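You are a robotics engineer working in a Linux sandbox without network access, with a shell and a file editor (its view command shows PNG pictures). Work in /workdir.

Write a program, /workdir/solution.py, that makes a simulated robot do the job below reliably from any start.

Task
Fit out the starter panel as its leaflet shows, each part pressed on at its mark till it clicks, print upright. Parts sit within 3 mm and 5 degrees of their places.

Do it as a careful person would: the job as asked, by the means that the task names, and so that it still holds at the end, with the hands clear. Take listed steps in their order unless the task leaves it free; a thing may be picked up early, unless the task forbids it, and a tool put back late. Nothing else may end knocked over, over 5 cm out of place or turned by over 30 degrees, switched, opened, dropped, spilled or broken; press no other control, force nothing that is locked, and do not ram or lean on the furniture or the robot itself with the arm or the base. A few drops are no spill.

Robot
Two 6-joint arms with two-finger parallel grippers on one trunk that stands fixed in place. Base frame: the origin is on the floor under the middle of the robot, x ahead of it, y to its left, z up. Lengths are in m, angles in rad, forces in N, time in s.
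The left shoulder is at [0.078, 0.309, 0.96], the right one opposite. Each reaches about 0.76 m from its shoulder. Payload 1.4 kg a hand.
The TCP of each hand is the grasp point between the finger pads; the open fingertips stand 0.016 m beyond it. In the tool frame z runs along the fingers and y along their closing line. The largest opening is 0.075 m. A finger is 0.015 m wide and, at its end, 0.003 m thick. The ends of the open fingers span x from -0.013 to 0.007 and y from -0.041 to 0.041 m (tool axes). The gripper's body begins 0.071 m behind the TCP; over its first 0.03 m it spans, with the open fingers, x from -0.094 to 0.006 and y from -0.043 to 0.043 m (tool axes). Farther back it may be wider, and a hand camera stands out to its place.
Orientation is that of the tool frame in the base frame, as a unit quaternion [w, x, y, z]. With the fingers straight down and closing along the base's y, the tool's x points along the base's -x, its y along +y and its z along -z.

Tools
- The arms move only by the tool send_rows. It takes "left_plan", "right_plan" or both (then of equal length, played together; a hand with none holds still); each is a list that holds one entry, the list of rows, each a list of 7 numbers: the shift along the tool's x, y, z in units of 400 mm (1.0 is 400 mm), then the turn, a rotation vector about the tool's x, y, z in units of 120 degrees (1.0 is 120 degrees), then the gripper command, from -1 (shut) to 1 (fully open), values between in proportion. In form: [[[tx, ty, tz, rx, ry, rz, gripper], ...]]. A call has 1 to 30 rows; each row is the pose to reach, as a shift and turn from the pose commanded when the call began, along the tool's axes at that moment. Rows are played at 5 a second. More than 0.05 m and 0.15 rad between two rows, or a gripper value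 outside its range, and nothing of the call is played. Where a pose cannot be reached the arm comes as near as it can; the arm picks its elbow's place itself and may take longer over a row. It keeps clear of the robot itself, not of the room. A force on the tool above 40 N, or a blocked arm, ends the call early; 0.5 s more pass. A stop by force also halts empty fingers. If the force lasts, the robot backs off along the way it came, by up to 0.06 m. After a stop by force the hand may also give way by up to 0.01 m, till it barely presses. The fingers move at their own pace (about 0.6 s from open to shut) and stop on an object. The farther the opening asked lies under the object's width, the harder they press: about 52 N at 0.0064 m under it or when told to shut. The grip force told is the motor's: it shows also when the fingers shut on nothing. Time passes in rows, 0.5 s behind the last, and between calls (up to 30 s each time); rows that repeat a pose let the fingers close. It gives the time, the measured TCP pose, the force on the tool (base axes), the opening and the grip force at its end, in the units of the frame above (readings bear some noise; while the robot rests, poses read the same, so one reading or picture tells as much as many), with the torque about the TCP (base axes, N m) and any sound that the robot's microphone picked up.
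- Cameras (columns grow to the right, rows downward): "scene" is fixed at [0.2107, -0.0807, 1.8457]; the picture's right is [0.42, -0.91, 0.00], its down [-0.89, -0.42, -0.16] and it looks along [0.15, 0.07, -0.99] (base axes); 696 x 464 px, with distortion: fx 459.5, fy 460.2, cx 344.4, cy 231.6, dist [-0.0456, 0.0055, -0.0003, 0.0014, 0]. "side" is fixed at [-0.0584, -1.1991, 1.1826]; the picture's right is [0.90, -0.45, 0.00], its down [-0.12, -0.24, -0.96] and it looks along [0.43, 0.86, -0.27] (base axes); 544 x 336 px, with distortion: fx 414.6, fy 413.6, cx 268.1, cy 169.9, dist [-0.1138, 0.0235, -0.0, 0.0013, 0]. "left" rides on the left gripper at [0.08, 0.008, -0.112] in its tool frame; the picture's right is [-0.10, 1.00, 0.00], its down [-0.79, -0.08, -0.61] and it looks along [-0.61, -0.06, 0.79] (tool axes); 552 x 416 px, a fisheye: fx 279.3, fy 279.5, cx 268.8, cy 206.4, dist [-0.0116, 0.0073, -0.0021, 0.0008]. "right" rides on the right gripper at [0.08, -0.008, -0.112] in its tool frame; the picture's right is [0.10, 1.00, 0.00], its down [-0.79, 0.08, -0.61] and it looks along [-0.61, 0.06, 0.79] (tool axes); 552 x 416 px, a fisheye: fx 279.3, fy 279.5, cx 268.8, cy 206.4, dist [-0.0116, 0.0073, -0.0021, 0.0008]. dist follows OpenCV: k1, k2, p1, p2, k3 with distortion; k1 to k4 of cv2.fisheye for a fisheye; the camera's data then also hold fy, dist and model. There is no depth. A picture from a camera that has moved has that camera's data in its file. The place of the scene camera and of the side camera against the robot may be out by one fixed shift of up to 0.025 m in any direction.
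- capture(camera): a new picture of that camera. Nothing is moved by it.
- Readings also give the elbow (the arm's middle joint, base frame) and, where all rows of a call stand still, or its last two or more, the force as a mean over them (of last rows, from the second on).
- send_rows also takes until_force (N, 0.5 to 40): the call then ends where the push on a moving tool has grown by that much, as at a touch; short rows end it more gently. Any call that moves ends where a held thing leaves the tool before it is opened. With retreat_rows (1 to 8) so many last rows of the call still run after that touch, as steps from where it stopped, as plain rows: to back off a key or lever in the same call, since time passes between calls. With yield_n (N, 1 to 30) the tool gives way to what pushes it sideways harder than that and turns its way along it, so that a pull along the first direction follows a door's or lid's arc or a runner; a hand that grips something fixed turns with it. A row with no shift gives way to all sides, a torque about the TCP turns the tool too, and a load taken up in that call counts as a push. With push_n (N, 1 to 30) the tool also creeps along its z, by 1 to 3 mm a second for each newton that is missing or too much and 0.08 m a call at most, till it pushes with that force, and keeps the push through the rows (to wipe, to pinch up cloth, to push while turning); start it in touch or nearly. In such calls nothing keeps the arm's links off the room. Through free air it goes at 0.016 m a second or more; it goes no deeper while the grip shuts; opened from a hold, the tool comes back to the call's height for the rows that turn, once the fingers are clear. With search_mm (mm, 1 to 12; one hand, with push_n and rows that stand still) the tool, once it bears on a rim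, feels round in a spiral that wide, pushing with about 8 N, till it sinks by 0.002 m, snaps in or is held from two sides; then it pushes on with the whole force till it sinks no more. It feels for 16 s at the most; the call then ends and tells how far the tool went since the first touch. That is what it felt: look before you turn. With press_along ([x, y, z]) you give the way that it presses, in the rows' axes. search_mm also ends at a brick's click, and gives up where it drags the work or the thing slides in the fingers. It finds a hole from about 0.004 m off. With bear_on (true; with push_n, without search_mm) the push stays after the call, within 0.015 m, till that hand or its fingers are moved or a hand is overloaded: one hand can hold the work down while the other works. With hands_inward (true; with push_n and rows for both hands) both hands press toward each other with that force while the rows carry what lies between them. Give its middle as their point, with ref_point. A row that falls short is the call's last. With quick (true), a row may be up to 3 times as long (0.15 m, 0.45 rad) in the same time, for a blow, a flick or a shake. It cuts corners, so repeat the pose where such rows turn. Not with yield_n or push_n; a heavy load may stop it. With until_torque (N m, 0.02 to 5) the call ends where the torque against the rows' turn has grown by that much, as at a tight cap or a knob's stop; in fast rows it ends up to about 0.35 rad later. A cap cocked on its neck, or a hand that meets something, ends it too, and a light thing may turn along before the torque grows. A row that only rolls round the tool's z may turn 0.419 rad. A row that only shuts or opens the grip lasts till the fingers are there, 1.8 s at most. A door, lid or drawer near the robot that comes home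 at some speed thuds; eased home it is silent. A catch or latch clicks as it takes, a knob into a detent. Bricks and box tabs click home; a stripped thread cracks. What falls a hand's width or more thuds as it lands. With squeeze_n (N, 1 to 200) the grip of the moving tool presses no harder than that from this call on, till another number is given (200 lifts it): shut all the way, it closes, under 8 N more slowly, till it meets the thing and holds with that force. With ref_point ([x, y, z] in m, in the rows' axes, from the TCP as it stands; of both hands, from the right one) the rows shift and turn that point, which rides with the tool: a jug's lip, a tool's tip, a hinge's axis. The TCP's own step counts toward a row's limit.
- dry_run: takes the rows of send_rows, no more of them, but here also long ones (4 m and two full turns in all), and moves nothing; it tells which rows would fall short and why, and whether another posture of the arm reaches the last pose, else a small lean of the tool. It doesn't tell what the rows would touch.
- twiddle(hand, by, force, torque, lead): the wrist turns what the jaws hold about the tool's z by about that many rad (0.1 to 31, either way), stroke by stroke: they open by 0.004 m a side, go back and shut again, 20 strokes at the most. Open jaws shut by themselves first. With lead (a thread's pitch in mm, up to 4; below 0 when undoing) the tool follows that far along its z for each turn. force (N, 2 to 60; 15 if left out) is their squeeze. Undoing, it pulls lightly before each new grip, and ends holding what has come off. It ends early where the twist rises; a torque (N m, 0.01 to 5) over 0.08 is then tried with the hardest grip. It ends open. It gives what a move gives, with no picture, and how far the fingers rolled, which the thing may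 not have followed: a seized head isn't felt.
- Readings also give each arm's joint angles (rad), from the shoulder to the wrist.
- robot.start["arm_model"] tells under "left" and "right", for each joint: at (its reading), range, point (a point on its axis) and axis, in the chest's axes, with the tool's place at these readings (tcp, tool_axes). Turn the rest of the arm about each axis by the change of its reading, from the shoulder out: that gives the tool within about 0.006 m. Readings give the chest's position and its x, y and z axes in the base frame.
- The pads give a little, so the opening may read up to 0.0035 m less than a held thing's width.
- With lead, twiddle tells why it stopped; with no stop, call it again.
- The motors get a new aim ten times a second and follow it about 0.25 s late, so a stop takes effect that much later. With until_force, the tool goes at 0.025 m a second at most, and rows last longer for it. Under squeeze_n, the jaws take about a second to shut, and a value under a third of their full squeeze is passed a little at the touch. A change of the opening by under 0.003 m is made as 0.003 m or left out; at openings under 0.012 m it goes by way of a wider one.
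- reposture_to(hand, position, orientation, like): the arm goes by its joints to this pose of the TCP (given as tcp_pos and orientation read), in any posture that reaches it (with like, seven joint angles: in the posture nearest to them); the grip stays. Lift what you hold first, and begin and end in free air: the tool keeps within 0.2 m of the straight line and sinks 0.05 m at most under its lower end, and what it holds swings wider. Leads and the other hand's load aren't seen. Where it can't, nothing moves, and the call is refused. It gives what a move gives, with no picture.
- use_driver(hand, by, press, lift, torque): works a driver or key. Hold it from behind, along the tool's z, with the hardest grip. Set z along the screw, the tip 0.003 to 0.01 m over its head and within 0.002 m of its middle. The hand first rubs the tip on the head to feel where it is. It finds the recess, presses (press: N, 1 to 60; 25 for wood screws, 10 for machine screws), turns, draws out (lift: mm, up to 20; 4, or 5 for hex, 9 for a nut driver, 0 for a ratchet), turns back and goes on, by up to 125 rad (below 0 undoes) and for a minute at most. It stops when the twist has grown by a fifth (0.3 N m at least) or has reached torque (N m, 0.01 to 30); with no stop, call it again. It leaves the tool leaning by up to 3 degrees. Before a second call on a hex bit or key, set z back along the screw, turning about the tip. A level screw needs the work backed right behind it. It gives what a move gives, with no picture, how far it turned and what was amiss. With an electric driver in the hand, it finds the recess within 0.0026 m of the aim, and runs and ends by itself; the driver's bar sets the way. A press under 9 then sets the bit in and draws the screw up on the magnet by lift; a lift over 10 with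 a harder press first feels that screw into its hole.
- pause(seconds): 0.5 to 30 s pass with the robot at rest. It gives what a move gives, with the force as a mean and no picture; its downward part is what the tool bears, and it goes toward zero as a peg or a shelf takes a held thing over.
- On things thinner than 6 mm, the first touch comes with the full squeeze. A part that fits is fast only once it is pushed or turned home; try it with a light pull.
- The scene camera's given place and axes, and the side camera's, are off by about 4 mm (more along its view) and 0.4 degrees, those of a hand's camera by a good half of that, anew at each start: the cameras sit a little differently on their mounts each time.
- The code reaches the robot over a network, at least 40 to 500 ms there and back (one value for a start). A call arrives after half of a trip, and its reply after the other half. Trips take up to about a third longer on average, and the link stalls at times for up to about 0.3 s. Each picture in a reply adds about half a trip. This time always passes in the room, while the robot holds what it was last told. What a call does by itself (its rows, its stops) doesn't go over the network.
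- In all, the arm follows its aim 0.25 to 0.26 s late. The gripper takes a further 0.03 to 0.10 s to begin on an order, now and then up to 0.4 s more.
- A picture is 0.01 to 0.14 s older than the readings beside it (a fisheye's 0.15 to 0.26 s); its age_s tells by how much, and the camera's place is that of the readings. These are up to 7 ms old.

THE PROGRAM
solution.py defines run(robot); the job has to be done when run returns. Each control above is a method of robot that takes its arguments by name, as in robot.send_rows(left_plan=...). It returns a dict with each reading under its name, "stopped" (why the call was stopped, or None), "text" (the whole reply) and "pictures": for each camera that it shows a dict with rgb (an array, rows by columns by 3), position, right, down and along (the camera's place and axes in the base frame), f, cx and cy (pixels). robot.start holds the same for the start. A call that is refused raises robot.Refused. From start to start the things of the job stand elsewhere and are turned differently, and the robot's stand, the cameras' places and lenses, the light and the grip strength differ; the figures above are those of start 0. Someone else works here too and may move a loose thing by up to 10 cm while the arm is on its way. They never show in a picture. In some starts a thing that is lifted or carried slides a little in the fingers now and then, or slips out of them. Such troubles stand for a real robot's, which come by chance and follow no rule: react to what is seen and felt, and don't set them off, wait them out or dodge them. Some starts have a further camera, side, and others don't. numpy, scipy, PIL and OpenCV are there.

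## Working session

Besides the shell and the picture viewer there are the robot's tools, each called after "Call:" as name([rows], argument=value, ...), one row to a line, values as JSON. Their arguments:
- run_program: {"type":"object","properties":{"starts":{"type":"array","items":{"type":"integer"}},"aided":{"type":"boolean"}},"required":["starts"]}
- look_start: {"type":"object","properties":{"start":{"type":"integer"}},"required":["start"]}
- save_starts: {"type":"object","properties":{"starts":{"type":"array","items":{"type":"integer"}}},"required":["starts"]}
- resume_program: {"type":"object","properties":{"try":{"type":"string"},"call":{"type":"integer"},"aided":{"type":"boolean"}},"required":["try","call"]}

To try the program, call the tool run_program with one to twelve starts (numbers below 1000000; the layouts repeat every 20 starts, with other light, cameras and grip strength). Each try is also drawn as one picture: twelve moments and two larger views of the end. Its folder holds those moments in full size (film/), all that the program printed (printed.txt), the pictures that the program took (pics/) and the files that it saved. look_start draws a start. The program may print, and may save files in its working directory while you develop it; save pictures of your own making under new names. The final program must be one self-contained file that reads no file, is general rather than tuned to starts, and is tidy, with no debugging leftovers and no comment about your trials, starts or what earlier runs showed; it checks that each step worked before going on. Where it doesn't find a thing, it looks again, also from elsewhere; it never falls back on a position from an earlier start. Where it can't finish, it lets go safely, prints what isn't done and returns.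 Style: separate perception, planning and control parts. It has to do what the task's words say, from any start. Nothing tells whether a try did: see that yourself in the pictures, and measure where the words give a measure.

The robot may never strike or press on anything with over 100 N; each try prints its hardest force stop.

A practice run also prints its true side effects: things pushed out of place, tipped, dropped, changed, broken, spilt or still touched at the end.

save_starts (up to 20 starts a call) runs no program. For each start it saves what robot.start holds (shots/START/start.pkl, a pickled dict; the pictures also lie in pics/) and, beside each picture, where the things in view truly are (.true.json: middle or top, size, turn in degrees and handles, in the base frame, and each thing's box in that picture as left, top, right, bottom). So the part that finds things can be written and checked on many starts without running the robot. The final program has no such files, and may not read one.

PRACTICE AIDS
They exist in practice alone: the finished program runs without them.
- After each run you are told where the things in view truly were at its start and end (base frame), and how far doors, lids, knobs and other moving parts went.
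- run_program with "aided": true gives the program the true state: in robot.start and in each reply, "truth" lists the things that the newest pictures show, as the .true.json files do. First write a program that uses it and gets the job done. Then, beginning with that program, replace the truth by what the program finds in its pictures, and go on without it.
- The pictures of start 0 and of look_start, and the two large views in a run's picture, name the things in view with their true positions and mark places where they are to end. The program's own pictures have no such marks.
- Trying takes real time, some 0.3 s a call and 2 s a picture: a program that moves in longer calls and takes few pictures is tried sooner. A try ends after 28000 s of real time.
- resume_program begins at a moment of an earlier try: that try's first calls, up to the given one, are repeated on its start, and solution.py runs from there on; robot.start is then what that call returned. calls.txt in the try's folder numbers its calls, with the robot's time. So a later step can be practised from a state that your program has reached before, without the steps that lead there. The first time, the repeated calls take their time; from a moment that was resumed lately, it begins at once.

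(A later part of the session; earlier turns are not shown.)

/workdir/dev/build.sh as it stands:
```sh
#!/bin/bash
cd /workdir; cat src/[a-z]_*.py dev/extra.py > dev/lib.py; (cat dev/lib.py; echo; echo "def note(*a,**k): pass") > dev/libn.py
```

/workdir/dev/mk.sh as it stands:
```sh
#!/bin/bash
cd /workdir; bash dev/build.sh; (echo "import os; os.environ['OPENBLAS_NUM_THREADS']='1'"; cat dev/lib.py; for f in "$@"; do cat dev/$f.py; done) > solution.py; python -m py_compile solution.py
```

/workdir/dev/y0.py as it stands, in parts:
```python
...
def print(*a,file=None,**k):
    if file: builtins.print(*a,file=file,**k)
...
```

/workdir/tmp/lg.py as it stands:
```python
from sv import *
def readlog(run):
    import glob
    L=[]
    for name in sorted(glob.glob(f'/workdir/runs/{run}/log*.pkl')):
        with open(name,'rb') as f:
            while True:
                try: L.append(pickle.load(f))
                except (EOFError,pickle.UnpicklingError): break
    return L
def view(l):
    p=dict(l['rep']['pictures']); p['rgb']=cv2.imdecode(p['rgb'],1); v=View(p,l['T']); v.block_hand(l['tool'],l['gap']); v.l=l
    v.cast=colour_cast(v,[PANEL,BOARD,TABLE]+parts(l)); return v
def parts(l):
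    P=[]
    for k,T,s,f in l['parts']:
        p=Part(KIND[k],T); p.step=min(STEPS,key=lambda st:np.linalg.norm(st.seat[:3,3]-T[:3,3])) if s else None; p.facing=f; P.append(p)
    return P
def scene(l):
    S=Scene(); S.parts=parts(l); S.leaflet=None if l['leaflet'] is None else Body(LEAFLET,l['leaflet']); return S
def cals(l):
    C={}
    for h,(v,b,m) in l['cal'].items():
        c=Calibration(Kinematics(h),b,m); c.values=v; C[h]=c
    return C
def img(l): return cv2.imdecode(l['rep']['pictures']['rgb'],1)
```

View /workdir/tmp/a.png

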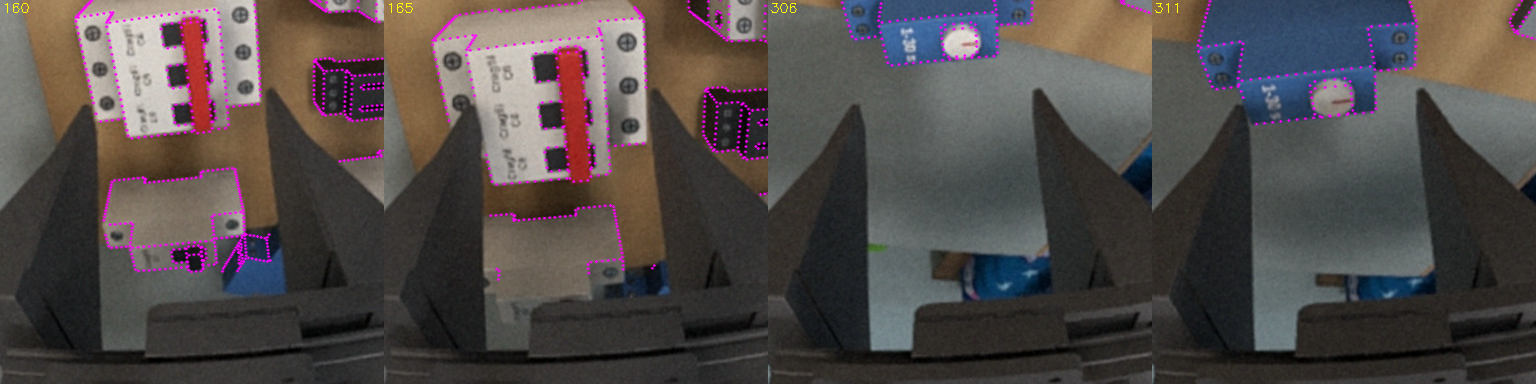

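```bash
cd /workdir/tmp; cat x8.py; python x8.py 029_start85 146,169 | cut -c1-230; echo; python x8.py 029_start85 296,315 | cut -c1-230;  echo; python x8.py 028_start169 178,194 | cut -c1-230
```

```text
from lg import *
np.set_printoptions(precision=3,formatter={'float':lambda x:'%6.3f'%x})
L=readlog(sys.argv[1])
for rng in sys.argv[2:]:
  a,b=map(int,rng.split(','))
  for l in L[a:b+1]:
    e=l.get('follow') or l.get('nudge')
    if e: print(l['n'],'f' if 'follow' in l else 'n','goal',e[2],'aim-goal',e[3]-e[2],'got-goal',e[4]-e[2])
    elif l['kind']!='capture': print(l['n'],l['kind'][:6],np.delete(l['rep']['right_joint angles'],2),np.delete(l['rep']['left_joint angles'],2))
147 f goal [ 0.399  1.171  1.055  1.240  2.283 -1.078] aim-goal [-0.004  0.009  0.006  0.012  0.024 -0.014] got-goal [ 0.003  0.002  0.008 -0.000 -0.001  0.001]
148 n goal [ 0.404  1.173  1.063  1.234  2.297 -1.072] aim-goal [ 0.001 -0.020 -0.008  0.012  0.063  0.014] got-goal [-0.000  0.000  0.010 -0.017 -0.008  0.001]
149 n goal [ 0.402  1.163  1.073  1.225  2.289 -1.080] aim-goal [-0.004 -0.050 -0.008  0.038  0.043 -0.014] got-goal [ 0.003  0.002  0.002  0.000  0.002  0.005]
151 n goal [ 0.404  1.178  1.074  1.225  2.291 -1.074] aim-goal [ 0.001  0.009 -0.008  0.026  0.043  0.000] got-goal [ 0.001 -0.010  0.008 -0.002 -0.003  0.001]
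152 n goal [ 0.405  1.182  1.082  1.223  2.288 -1.073] aim-goal [ 0.001  0.014 -0.008  0.026  0.043  0.000] got-goal [ 0.002 -0.002 -0.002  0.006  0.004  0.006]
153 n goal [ 0.407  1.196  1.080  1.229  2.291 -1.067] aim-goal [ 0.001  0.022 -0.003  0.000  0.002  0.000] got-goal [ 0.000 -0.009 -0.010  0.007  0.001  0.007]
154 n goal [ 0.407  1.188  1.070  1.237  2.292 -1.060] aim-goal [ 0.001 -0.006 -0.003  0.002  0.003  0.000] got-goal [ 0.000 -0.002 -0.000  0.002  0.002  0.000]
155 send_r [-0.611  0.030  1.600  1.300  1.564 -0.007] [ 0.408  1.185  1.065  1.241  2.293 -1.058]
156 f goal [ 0.406  1.091  1.043  1.357  2.294 -1.060] aim-goal [-0.000 -0.033 -0.017  0.014  0.004 -0.004] got-goal [ 0.000  0.012 -0.029  0.016  0.001  0.001]
158 send_r [-0.611  0.030  1.600  1.300  1.564 -0.007] [ 0.019  0.703  1.271  1.196  1.642  0.831]
159 f goal [-0.099  0.712  1.411  0.996  1.435  1.442] aim-goal [ 0.004  0.020  0.014 -0.009  0.011 -0.014] got-goal [ 0.007  0.000  0.002  0.009  0.012 -0.018]
161 f goal [-0.094  0.760  1.486  0.871  1.440  1.446] aim-goal [-0.004  0.020  0.014 -0.009 -0.011  0.015] got-goal [-0.004 -0.001 -0.005  0.032 -0.010 -0.003]
162 n goal [-0.087  0.759  1.481  0.878  1.457  1.452] aim-goal [ 0.006 -0.005 -0.001 -0.009  0.011  0.015] got-goal [-0.006 -0.004  0.001  0.027 -0.020 -0.006]
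163 n goal [-0.095  0.764  1.482  0.876  1.437  1.446] aim-goal [-0.007  0.020 -0.001 -0.011 -0.000  0.000] got-goal [-0.002 -0.006 -0.001  0.029 -0.004 -0.002]
164 n goal [-0.087  0.758  1.482  0.878  1.458  1.452] aim-goal [ 0.009 -0.005 -0.001 -0.014  0.014  0.015] got-goal [-0.005 -0.003 -0.001  0.027 -0.016 -0.006]
166 f goal [-0.095  0.788  1.511  0.811  1.445  1.444] aim-goal [-0.004  0.020  0.013 -0.009  0.005 -0.006] got-goal [-0.005 -0.027 -0.023  0.080 -0.024 -0.009]
167 repost [-0.611  0.030  1.600  1.300  1.564 -0.007] [-0.101  0.757  1.489  0.895  1.414  1.433]
168 send_r [-0.611  0.030  1.600  1.300  1.564 -0.007] [-0.101  0.756  1.487  0.899  1.414  1.433]
169 f goal [-0.098  0.691  1.389  1.063  1.414  1.434] aim-goal [ 0.002 -0.030 -0.015  0.011 -0.000  0.002] got-goal [-0.002 -0.007  0.006 -0.002 -0.003  0.001]

296 f goal [-0.723  1.023  1.619  1.026  0.637  0.862] aim-goal [-0.002  0.015 -0.012 -0.004 -0.037 -0.012] got-goal [ 0.000 -0.003 -0.004  0.002 -0.004 -0.000]
297 n goal [-0.719  1.020  1.615  1.028  0.646  0.868] aim-goal [ 0.005 -0.009 -0.001  0.012 -0.002  0.014] got-goal [-0.000  0.001 -0.003 -0.000 -0.007  0.003]
299 n goal [-0.719  1.046  1.612  1.028  0.639  0.872] aim-goal [ 0.001  0.015 -0.001  0.012 -0.019  0.000] got-goal [-0.001 -0.007  0.001  0.001 -0.012  0.000]
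300 n goal [-0.720  1.057  1.613  1.029  0.628  0.872] aim-goal [ 0.001  0.025  0.001 -0.021  0.023 -0.000] got-goal [-0.001 -0.006 -0.005  0.006 -0.014 -0.004]
301 n goal [-0.721  1.051  1.607  1.035  0.614  0.868] aim-goal [ 0.001 -0.005 -0.000 -0.000 -0.003 -0.000] got-goal [-0.000 -0.002  0.000  0.003 -0.003 -0.000]
302 send_r [-0.611  0.030  1.600  1.300  1.562 -0.007] [-0.721  1.049  1.607  1.038  0.611  0.867]
303 f goal [-0.720  0.912  1.629  1.150  0.611  0.870] aim-goal [ 0.002 -0.028  0.012  0.014 -0.005  0.007] got-goal [ 0.002 -0.009  0.001 -0.004  0.000  0.003]
305 f goal [-0.208  0.425  1.818  0.903  1.846  1.691] aim-goal [ 0.001  0.017  0.012 -0.010  0.004  0.014] got-goal [-0.004  0.010 -0.004  0.003 -0.009  0.002]
307 f goal [-0.210  0.485  1.895  0.758  1.847  1.686] aim-goal [ 0.005  0.017  0.011 -0.010  0.013 -0.014] got-goal [-0.001 -0.003 -0.007  0.033  0.001 -0.009]
308 n goal [-0.210  0.491  1.888  0.766  1.848  1.687] aim-goal [ 0.005  0.017 -0.002 -0.010  0.001  0.014] got-goal [-0.003 -0.009  0.000  0.025 -0.001 -0.007]
309 n goal [-0.210  0.491  1.888  0.766  1.847  1.687] aim-goal [ 0.007  0.019 -0.002 -0.012  0.001  0.016] got-goal [-0.002 -0.009  0.000  0.025 -0.000 -0.006]
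310 n goal [-0.211  0.491  1.888  0.766  1.846  1.687] aim-goal [ 0.010  0.022 -0.002 -0.015  0.001  0.019] got-goal [-0.001 -0.007 -0.001  0.026  0.001  0.000]
312 f goal [-0.210  0.527  1.915  0.696  1.847  1.691] aim-goal [ 0.002  0.017  0.011 -0.010  0.000  0.014] got-goal [-0.001 -0.041 -0.024  0.088  0.001 -0.003]
313 repost [-0.611  0.030  1.600  1.300  1.562 -0.007] [-0.211  0.480  1.890  0.791  1.847  1.686]
314 send_r [-0.611  0.030  1.600  1.300  1.562 -0.007] [-0.213  0.480  1.888  0.794  1.847  1.686]
315 f goal [-0.213  0.400  1.787  0.977  1.847  1.685] aim-goal [-0.000 -0.024 -0.015  0.012  0.001 -0.002] got-goal [-0.001 -0.004  0.007 -0.003 -0.000  0.001]

178 f goal [ 0.660  1.013  0.796  1.201  1.442 -0.940] aim-goal [-0.004 -0.029 -0.020  0.014 -0.000 -0.007] got-goal [-0.003 -0.004  0.003 -0.005  0.001 -0.002]
180 f goal [ 0.010  0.100  2.246  0.736  1.428 -1.599] aim-goal [-0.007 -0.015  0.009 -0.012 -0.010 -0.014] got-goal [-0.007 -0.001  0.002  0.003 -0.000 -0.008]
182 f goal [ 0.005  0.181  2.323  0.572  1.428 -1.600] aim-goal [-0.001  0.014  0.008 -0.012 -0.000  0.014] got-goal [-0.002 -0.002 -0.006  0.032  0.001  0.003]
183 n goal [ 0.005  0.188  2.317  0.579  1.428 -1.603] aim-goal [-0.000  0.014 -0.003 -0.012  0.001 -0.013] got-goal [ 0.000 -0.008  0.000  0.024  0.000  0.004]
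184 n goal [ 0.005  0.190  2.317  0.578  1.429 -1.599] aim-goal [-0.000  0.017 -0.003 -0.015  0.001  0.000] got-goal [-0.000 -0.008 -0.001  0.024 -0.000 -0.001]
185 n goal [-0.004  0.182  2.316  0.583  1.415 -1.608] aim-goal [-0.007 -0.001 -0.003 -0.017 -0.010 -0.016] got-goal [ 0.003 -0.003 -0.001  0.021  0.005  0.003]
187 f goal [ 0.004  0.243  2.342  0.496  1.427 -1.603] aim-goal [ 0.006  0.014  0.007 -0.012  0.011  0.008] got-goal [ 0.005  0.007 -0.005  0.026  0.004  0.004]
188 n goal [ 0.006  0.249  2.337  0.499  1.432 -1.601] aim-goal [-0.000 -0.001 -0.003 -0.012  0.001  0.000] got-goal [ 0.001 -0.001  0.000  0.023 -0.002 -0.000]
189 n goal [ 0.006  0.248  2.337  0.500  1.430 -1.601] aim-goal [-0.007 -0.001 -0.003 -0.015  0.001  0.000] got-goal [-0.001  0.000 -0.000  0.023 -0.001  0.000]
190 n goal [ 0.005  0.249  2.337  0.500  1.429 -1.601] aim-goal [-0.000 -0.001 -0.003 -0.017  0.001  0.000] got-goal [-0.000 -0.000  0.000  0.023 -0.000 -0.000]
191 repost [-0.597  0.058  1.587  1.304  1.573  0.010] [ 0.007  0.248  2.337  0.524  1.431 -1.599]
192 send_r [-0.597  0.058  1.587  1.304  1.573  0.010] [ 0.005  0.248  2.337  0.525  1.431 -1.599]
193 f goal [ 0.005  0.125  2.239  0.748  1.430 -1.601] aim-goal [-0.001 -0.015 -0.015  0.011  0.001 -0.001] got-goal [-0.003 -0.000 -0.001  0.001 -0.001  0.001]
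194 f goal [-0.081  0.729  1.317  1.297  1.580 -0.116] aim-goal [-0.007  0.020 -0.016  0.013  0.011  0.013] got-goal [-0.002 -0.002  0.001 -0.003  0.002 -0.003]
```

```bash
cd /workdir/tmp; sed -n 158,168p ../runs/029_start85/calls.txt | cut -c1-250; cat > z4.py <<'E'
from lg import *
import glob
np.set_printoptions(precision=3,formatter={'float':lambda x:'%6.3f'%x})
L=readlog('029_start85')
for n in (159,161,162,163,164,305,307,308,309): print(n,{k:v for k,v in L[n]['rep'].items() if k in('clock','left_wrist_force','left_wrist_torque') or 'mean' in k and 'left' in k})
tot=0
for f in sorted(glob.glob('../runs/02[6-9]*/out.txt')):
    L=readlog(f.split('/')[2])
    for i,l in enumerate(L):
        e=l.get('follow')
        if e and not l['held'] and np.abs(e[2]-e[1]).max()<0.25:
            tot+=1
            if 0.02<abs(e[4][3]-e[2][3])<0.05 and np.abs(e[4]-e[2])[:3].max()<0.012: print(f.split('/')[2],l['n'],e[0][0],'goal',e[2],'travel',(e[2]-e[1])[1:4],'miss',(e[4]-e[2])[1:5])
print(tot)
E
python z4.py
```

```text
158 295.8 s send_rows
159 298.9 s send_rows
160 299.1 s capture
161 301.2 s send_rows
162 302.3 s send_rows
163 303.5 s send_rows
164 304.7 s send_rows
165 304.9 s capture
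166 307.0 s send_rows
167 307.9 s reposture_to
168 309.7 s send_rows
159 {'clock': 298.9, 'left_wrist_force': [0.8, 0.1, 3.2], 'left_mean force': [0.37, -0.09, 2.03], 'left_wrist_torque': [0.01, 0.08, -0.05]}
161 {'clock': 301.2, 'left_wrist_force': [2.5, 0.4, 5.1], 'left_mean force': [1.25, 0.36, 4.16], 'left_wrist_torque': [0.09, 0.01, -0.05]}
162 {'clock': 302.3, 'left_wrist_force': [-3.6, 2.0, 2.0], 'left_wrist_torque': [-0.03, -0.17, -0.05]}
163 {'clock': 303.5, 'left_wrist_force': [-4.4, -0.9, 4.4], 'left_wrist_torque': [0.06, -0.01, 0.05]}
164 {'clock': 304.7, 'left_wrist_force': [-0.3, 2.1, 2.5], 'left_wrist_torque': [-0.03, -0.17, -0.08]}
305 {'clock': 514.1, 'left_wrist_force': [-0.4, 0.9, 2.7], 'left_mean force': [0.1, 0.98, 2.89], 'left_wrist_torque': [-0.14, 0.07, -0.07]}
307 {'clock': 516.4, 'left_wrist_force': [1.9, 1.1, 7.4], 'left_mean force': [1.27, 0.78, 6.28], 'left_wrist_torque': [-0.04, -0.03, 0.04]}
308 {'clock': 517.6, 'left_wrist_force': [-4.6, 0.5, 6.1], 'left_wrist_torque': [0.02, -0.16, -0.1]}
309 {'clock': 518.8, 'left_wrist_force': [-5.2, 1.7, 6.8], 'left_wrist_torque': [0.01, -0.13, -0.07]}
026_start85 496 r goal [-0.209  0.432  2.799 -0.848  1.447  0.194] travel [ 0.118 -0.018 -0.104] miss [-0.011  0.008  0.024  0.001]
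027_start155 119 l goal [ 0.623  0.850  1.698  0.357  2.284 -1.943] travel [ 0.037  0.001 -0.053] miss [ 0.005  0.001  0.020  0.001]
027_start166 253 l goal [-0.208  0.476  1.910  0.758  1.846  1.765] travel [ 0.068  0.063 -0.143] miss [-0.009  0.003  0.024  0.001]
027_start166 258 l goal [-0.209  0.516  1.937  0.687  1.843  1.760] travel [ 0.048  0.024 -0.094] miss [-0.003  0.004  0.021  0.004]
027_start166 367 l goal [ 0.188  0.332  2.525  0.232  1.425 -1.334] travel [ 0.071  0.021 -0.099] miss [-0.002  0.002  0.020  0.003]
027_start175 484 r goal [ 0.466  0.201  2.648 -0.326  2.054  0.565] travel [ 0.136  0.004 -0.111] miss [ 0.008  0.008 -0.020 -0.021]
028_start169 182 l goal [ 0.005  0.181  2.323  0.572  1.428 -1.600] travel [ 0.082  0.076 -0.168] miss [-0.002 -0.006  0.032  0.001]
028_start169 187 l goal [ 0.004  0.243  2.342  0.496  1.427 -1.603] travel [ 0.064  0.027 -0.108] miss [ 0.007 -0.005  0.026  0.004]
028_start179 148 r goal [-0.765  0.589  2.239  0.395  0.545  1.484] travel [-0.186  0.017  0.167] miss [ 0.006  0.005 -0.022 -0.000]
028_start196 590 l goal [-0.384  1.025  1.331  1.150  0.851  1.065] travel [-0.119  0.013  0.106] miss [ 0.011 -0.012  0.024  0.001]
029_start177 124 l goal [ 0.453  1.099  1.236  1.461  2.437 -0.771] travel [ 0.099 -0.052 -0.005] miss [ 0.000  0.004 -0.026 -0.027]
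029_start85 161 l goal [-0.094  0.760  1.486  0.871  1.440  1.446] travel [ 0.047  0.074 -0.135] miss [-0.001 -0.005  0.032 -0.010]
029_start85 307 l goal [-0.210  0.485  1.895  0.758  1.847  1.686] travel [ 0.049  0.082 -0.149] miss [-0.003 -0.007  0.033  0.001]
3937
```

```bash
cd /workdir/tmp; python u5.py 028 | grep -v "^177" | cut -c1-150; grep "SEATED" ../runs/028*/out.txt | wc -l
```

```text
attempt 0 185 / 212
attempt 1 15 / 27
attempt 2 2 / 12
attempt 3 0 / 7
attempt 4 0 / 7
(-1, -0.65) [('L', 0, 0), ('R', 5, 6)]
(-0.65, -0.45) [('L', 0, 0), ('R', 10, 12)]
(-0.45, -0.25) [('L', 0, 0), ('R', 26, 26)]
(-0.25, -0.08) [('L', 1, 1), ('R', 13, 17)]
(-0.08, 0.08) [('L', 68, 69), ('R', 5, 5)]
(0.08, 0.3) [('L', 27, 28), ('R', 0, 0)]
(0.3, 1) [('L', 4, 4), ('R', 0, 0)]
162  1L0 #195 z0.3,-0.0 cL b | 1,2,10 > 0,-0,7 | 0,-0,4 t1 y0 no
162 14R0 #767 z-0.0,0.0 cR b0.0 | 1,1,8 > 1,0,5 | 1,0,5 1,0,5 1,0,5 1,0,5 t1 y0 no
164  7R0 #394 z-0.1,-0.0 cR b0.0 | 0,1,12 > 1,-0,7 | 2,-0,1 2,-0,1 2,-0,1 3,-0,-0 t0 y0 no
164 13R0 #761 z-0.7,0.0 cL b0.0 | 0,2,13 > 1,-2,7 | 1,-2,7 1,-3,7 1,-3,7 1,-4,6 t3 y3 no
167 13L0 #875 z0.0,-0.0 cL b0.0 | -1,1,10 > -2,-0,7 | -2,-0,1 -2,-0,1 -2,-0,1 -2,-0,-0 t1 y0 no
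169  7R0 #585 z-0.1,0.0 cR b0.0 | 0,1,11 > 2,-1,7 | 1,-0,1 1,-0,1 1,-0,1 1,-0,1 t1 y0 no
169 14R0 #1055 z-0.1,-0.0 cR b0.0 | 1,1,9 > 2,0,5 | 2,0,5 1,0,5 1,0,5 1,0,5 t1 y0 no
169 15R0 #1109 z-0.6,0.0 cL b0.0 | -2,2,7 > -3,2,7 | -3,2,7 -3,2,7 -3,2,7 -3,2,7 t1 y1 no
169 15R1 #1135 z-0.6,0.0 cL b0.0 | -4,3,7 > -5,1,7 | -5,1,7 -5,2,7 -4,1,7 -4,1,7 t0 y1 no
169 15R2 #1166 z-0.6,0.0 cL b0.0 | -1,2,7 > -1,2,7 | -1,2,7 -1,2,7 -1,2,7 -1,2,7 t1 y0 no
169 15R3 #1195 z-0.6,0.0 cL b0.0 | -5,4,7 > -5,4,7 | -5,4,7 -5,4,7 -5,4,7 -5,4,7 t1 y1 no
169 15R4 #1222 z-0.6,0.0 cL b0.0 | 0,4,6 > -2,1,7 | -2,1,7 -2,1,7 -2,1,7 -2,1,7 t1 y2 no
171 14R0 #826 z-0.0,-0.0 c- b0.0 | -0,0,8 > -0,0,6 | 1,-1,5 1,-1,5 1,-1,5 1,-1,5 t0 y0 no
171 14R1 #854 z-0.0,-0.0 c- b0.0 | -1,0,9 > -0,-1,5 | -0,-1,5 -0,-1,5 -0,-1,5 -0,-1,5 t1 y0 no
171 14R2 #871 z-0.0,-0.0 c- b0.0 | 1,0,8 > 2,-1,5 | 1,-1,5 1,-1,5 1,-1,5 1,-1,5 t0 y0 no
171 14R3 #898 z-0.0,-0.0 c- b0.0 | -2,0,9 > -1,-1,5 | -1,-1,5 -2,-1,5 -2,-1,5 -2,-1,5 t1 y0 no
171 14R4 #914 z-0.0,-0.0 c- b0.0 | 2,0,9 > 3,-2,5 | 3,-2,5 3,-2,5 3,-2,5 3,-2,5 t1 y0 no
171 14R0 #957 z-0.0,-0.0 cR b0.0 | 1,1,9 > 2,0,5 | 2,0,5 2,0,5 2,0,5 2,0,5 t1 y0 no
179  7R0 #594 z-0.1,-0.0 cR b0.0 | 0,2,11 > 3,-0,6 | 3,-0,1 3,-0,1 3,-0,1 3,-0,1 t2 y0 no
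180  4R0 #547 z-0.1,0.0 cL b0.0 | 0,1,13 > 1,-2,7 | 1,-2,7 1,-2,7 1,-2,7 1,-2,7 t1 y0 no
180  4R1 #580 z-0.1,0.0 cL b0.0 | 0,1,8 > 0,4,6 | 0,4,6 0,4,6 0,4,6 0,4,6 t1 y0 no
186  4R0 #402 z-0.6,-0.0 cR b0.0 | 3,1,10 > 3,-1,6 | 4,-0,0 4,-0,0 4,-0,0 4,-0,0 t1 y-1 no
186 15R0 #1099 z-0.5,0.0 cR b0.0 | 2,1,11 > 3,0,7 | 2,0,7 2,0,7 2,0,7 2,0,7 t1 y1 no
195  3R0 #394 z-0.5,0.0 cL b0.0 | 0,2,9 > 0,2,7 | 0,2,7 0,2,7 0,3,6 0,3,6 t1 y-1 no
196 15R0 #1123 z-0.4,0.0 cL b0.0 | -1,-0,11 > -1,-2,7 | -1,-2,7 -1,-2,7 -1,-1,7 -1,-1,6 t1 y0 no
196 15R1 #1145 z-0.4,0.0 cL b0.6 | -2,-1,10 > -1,-1,7 | -1,-1,6 -1,-1,6 -1,-1,6 -1,-1,6 t1 y0 no
202
```

```bash
cd /workdir; bash dev/mk.sh y0; cp -r src old/src_030
```

```text
(no output)
```

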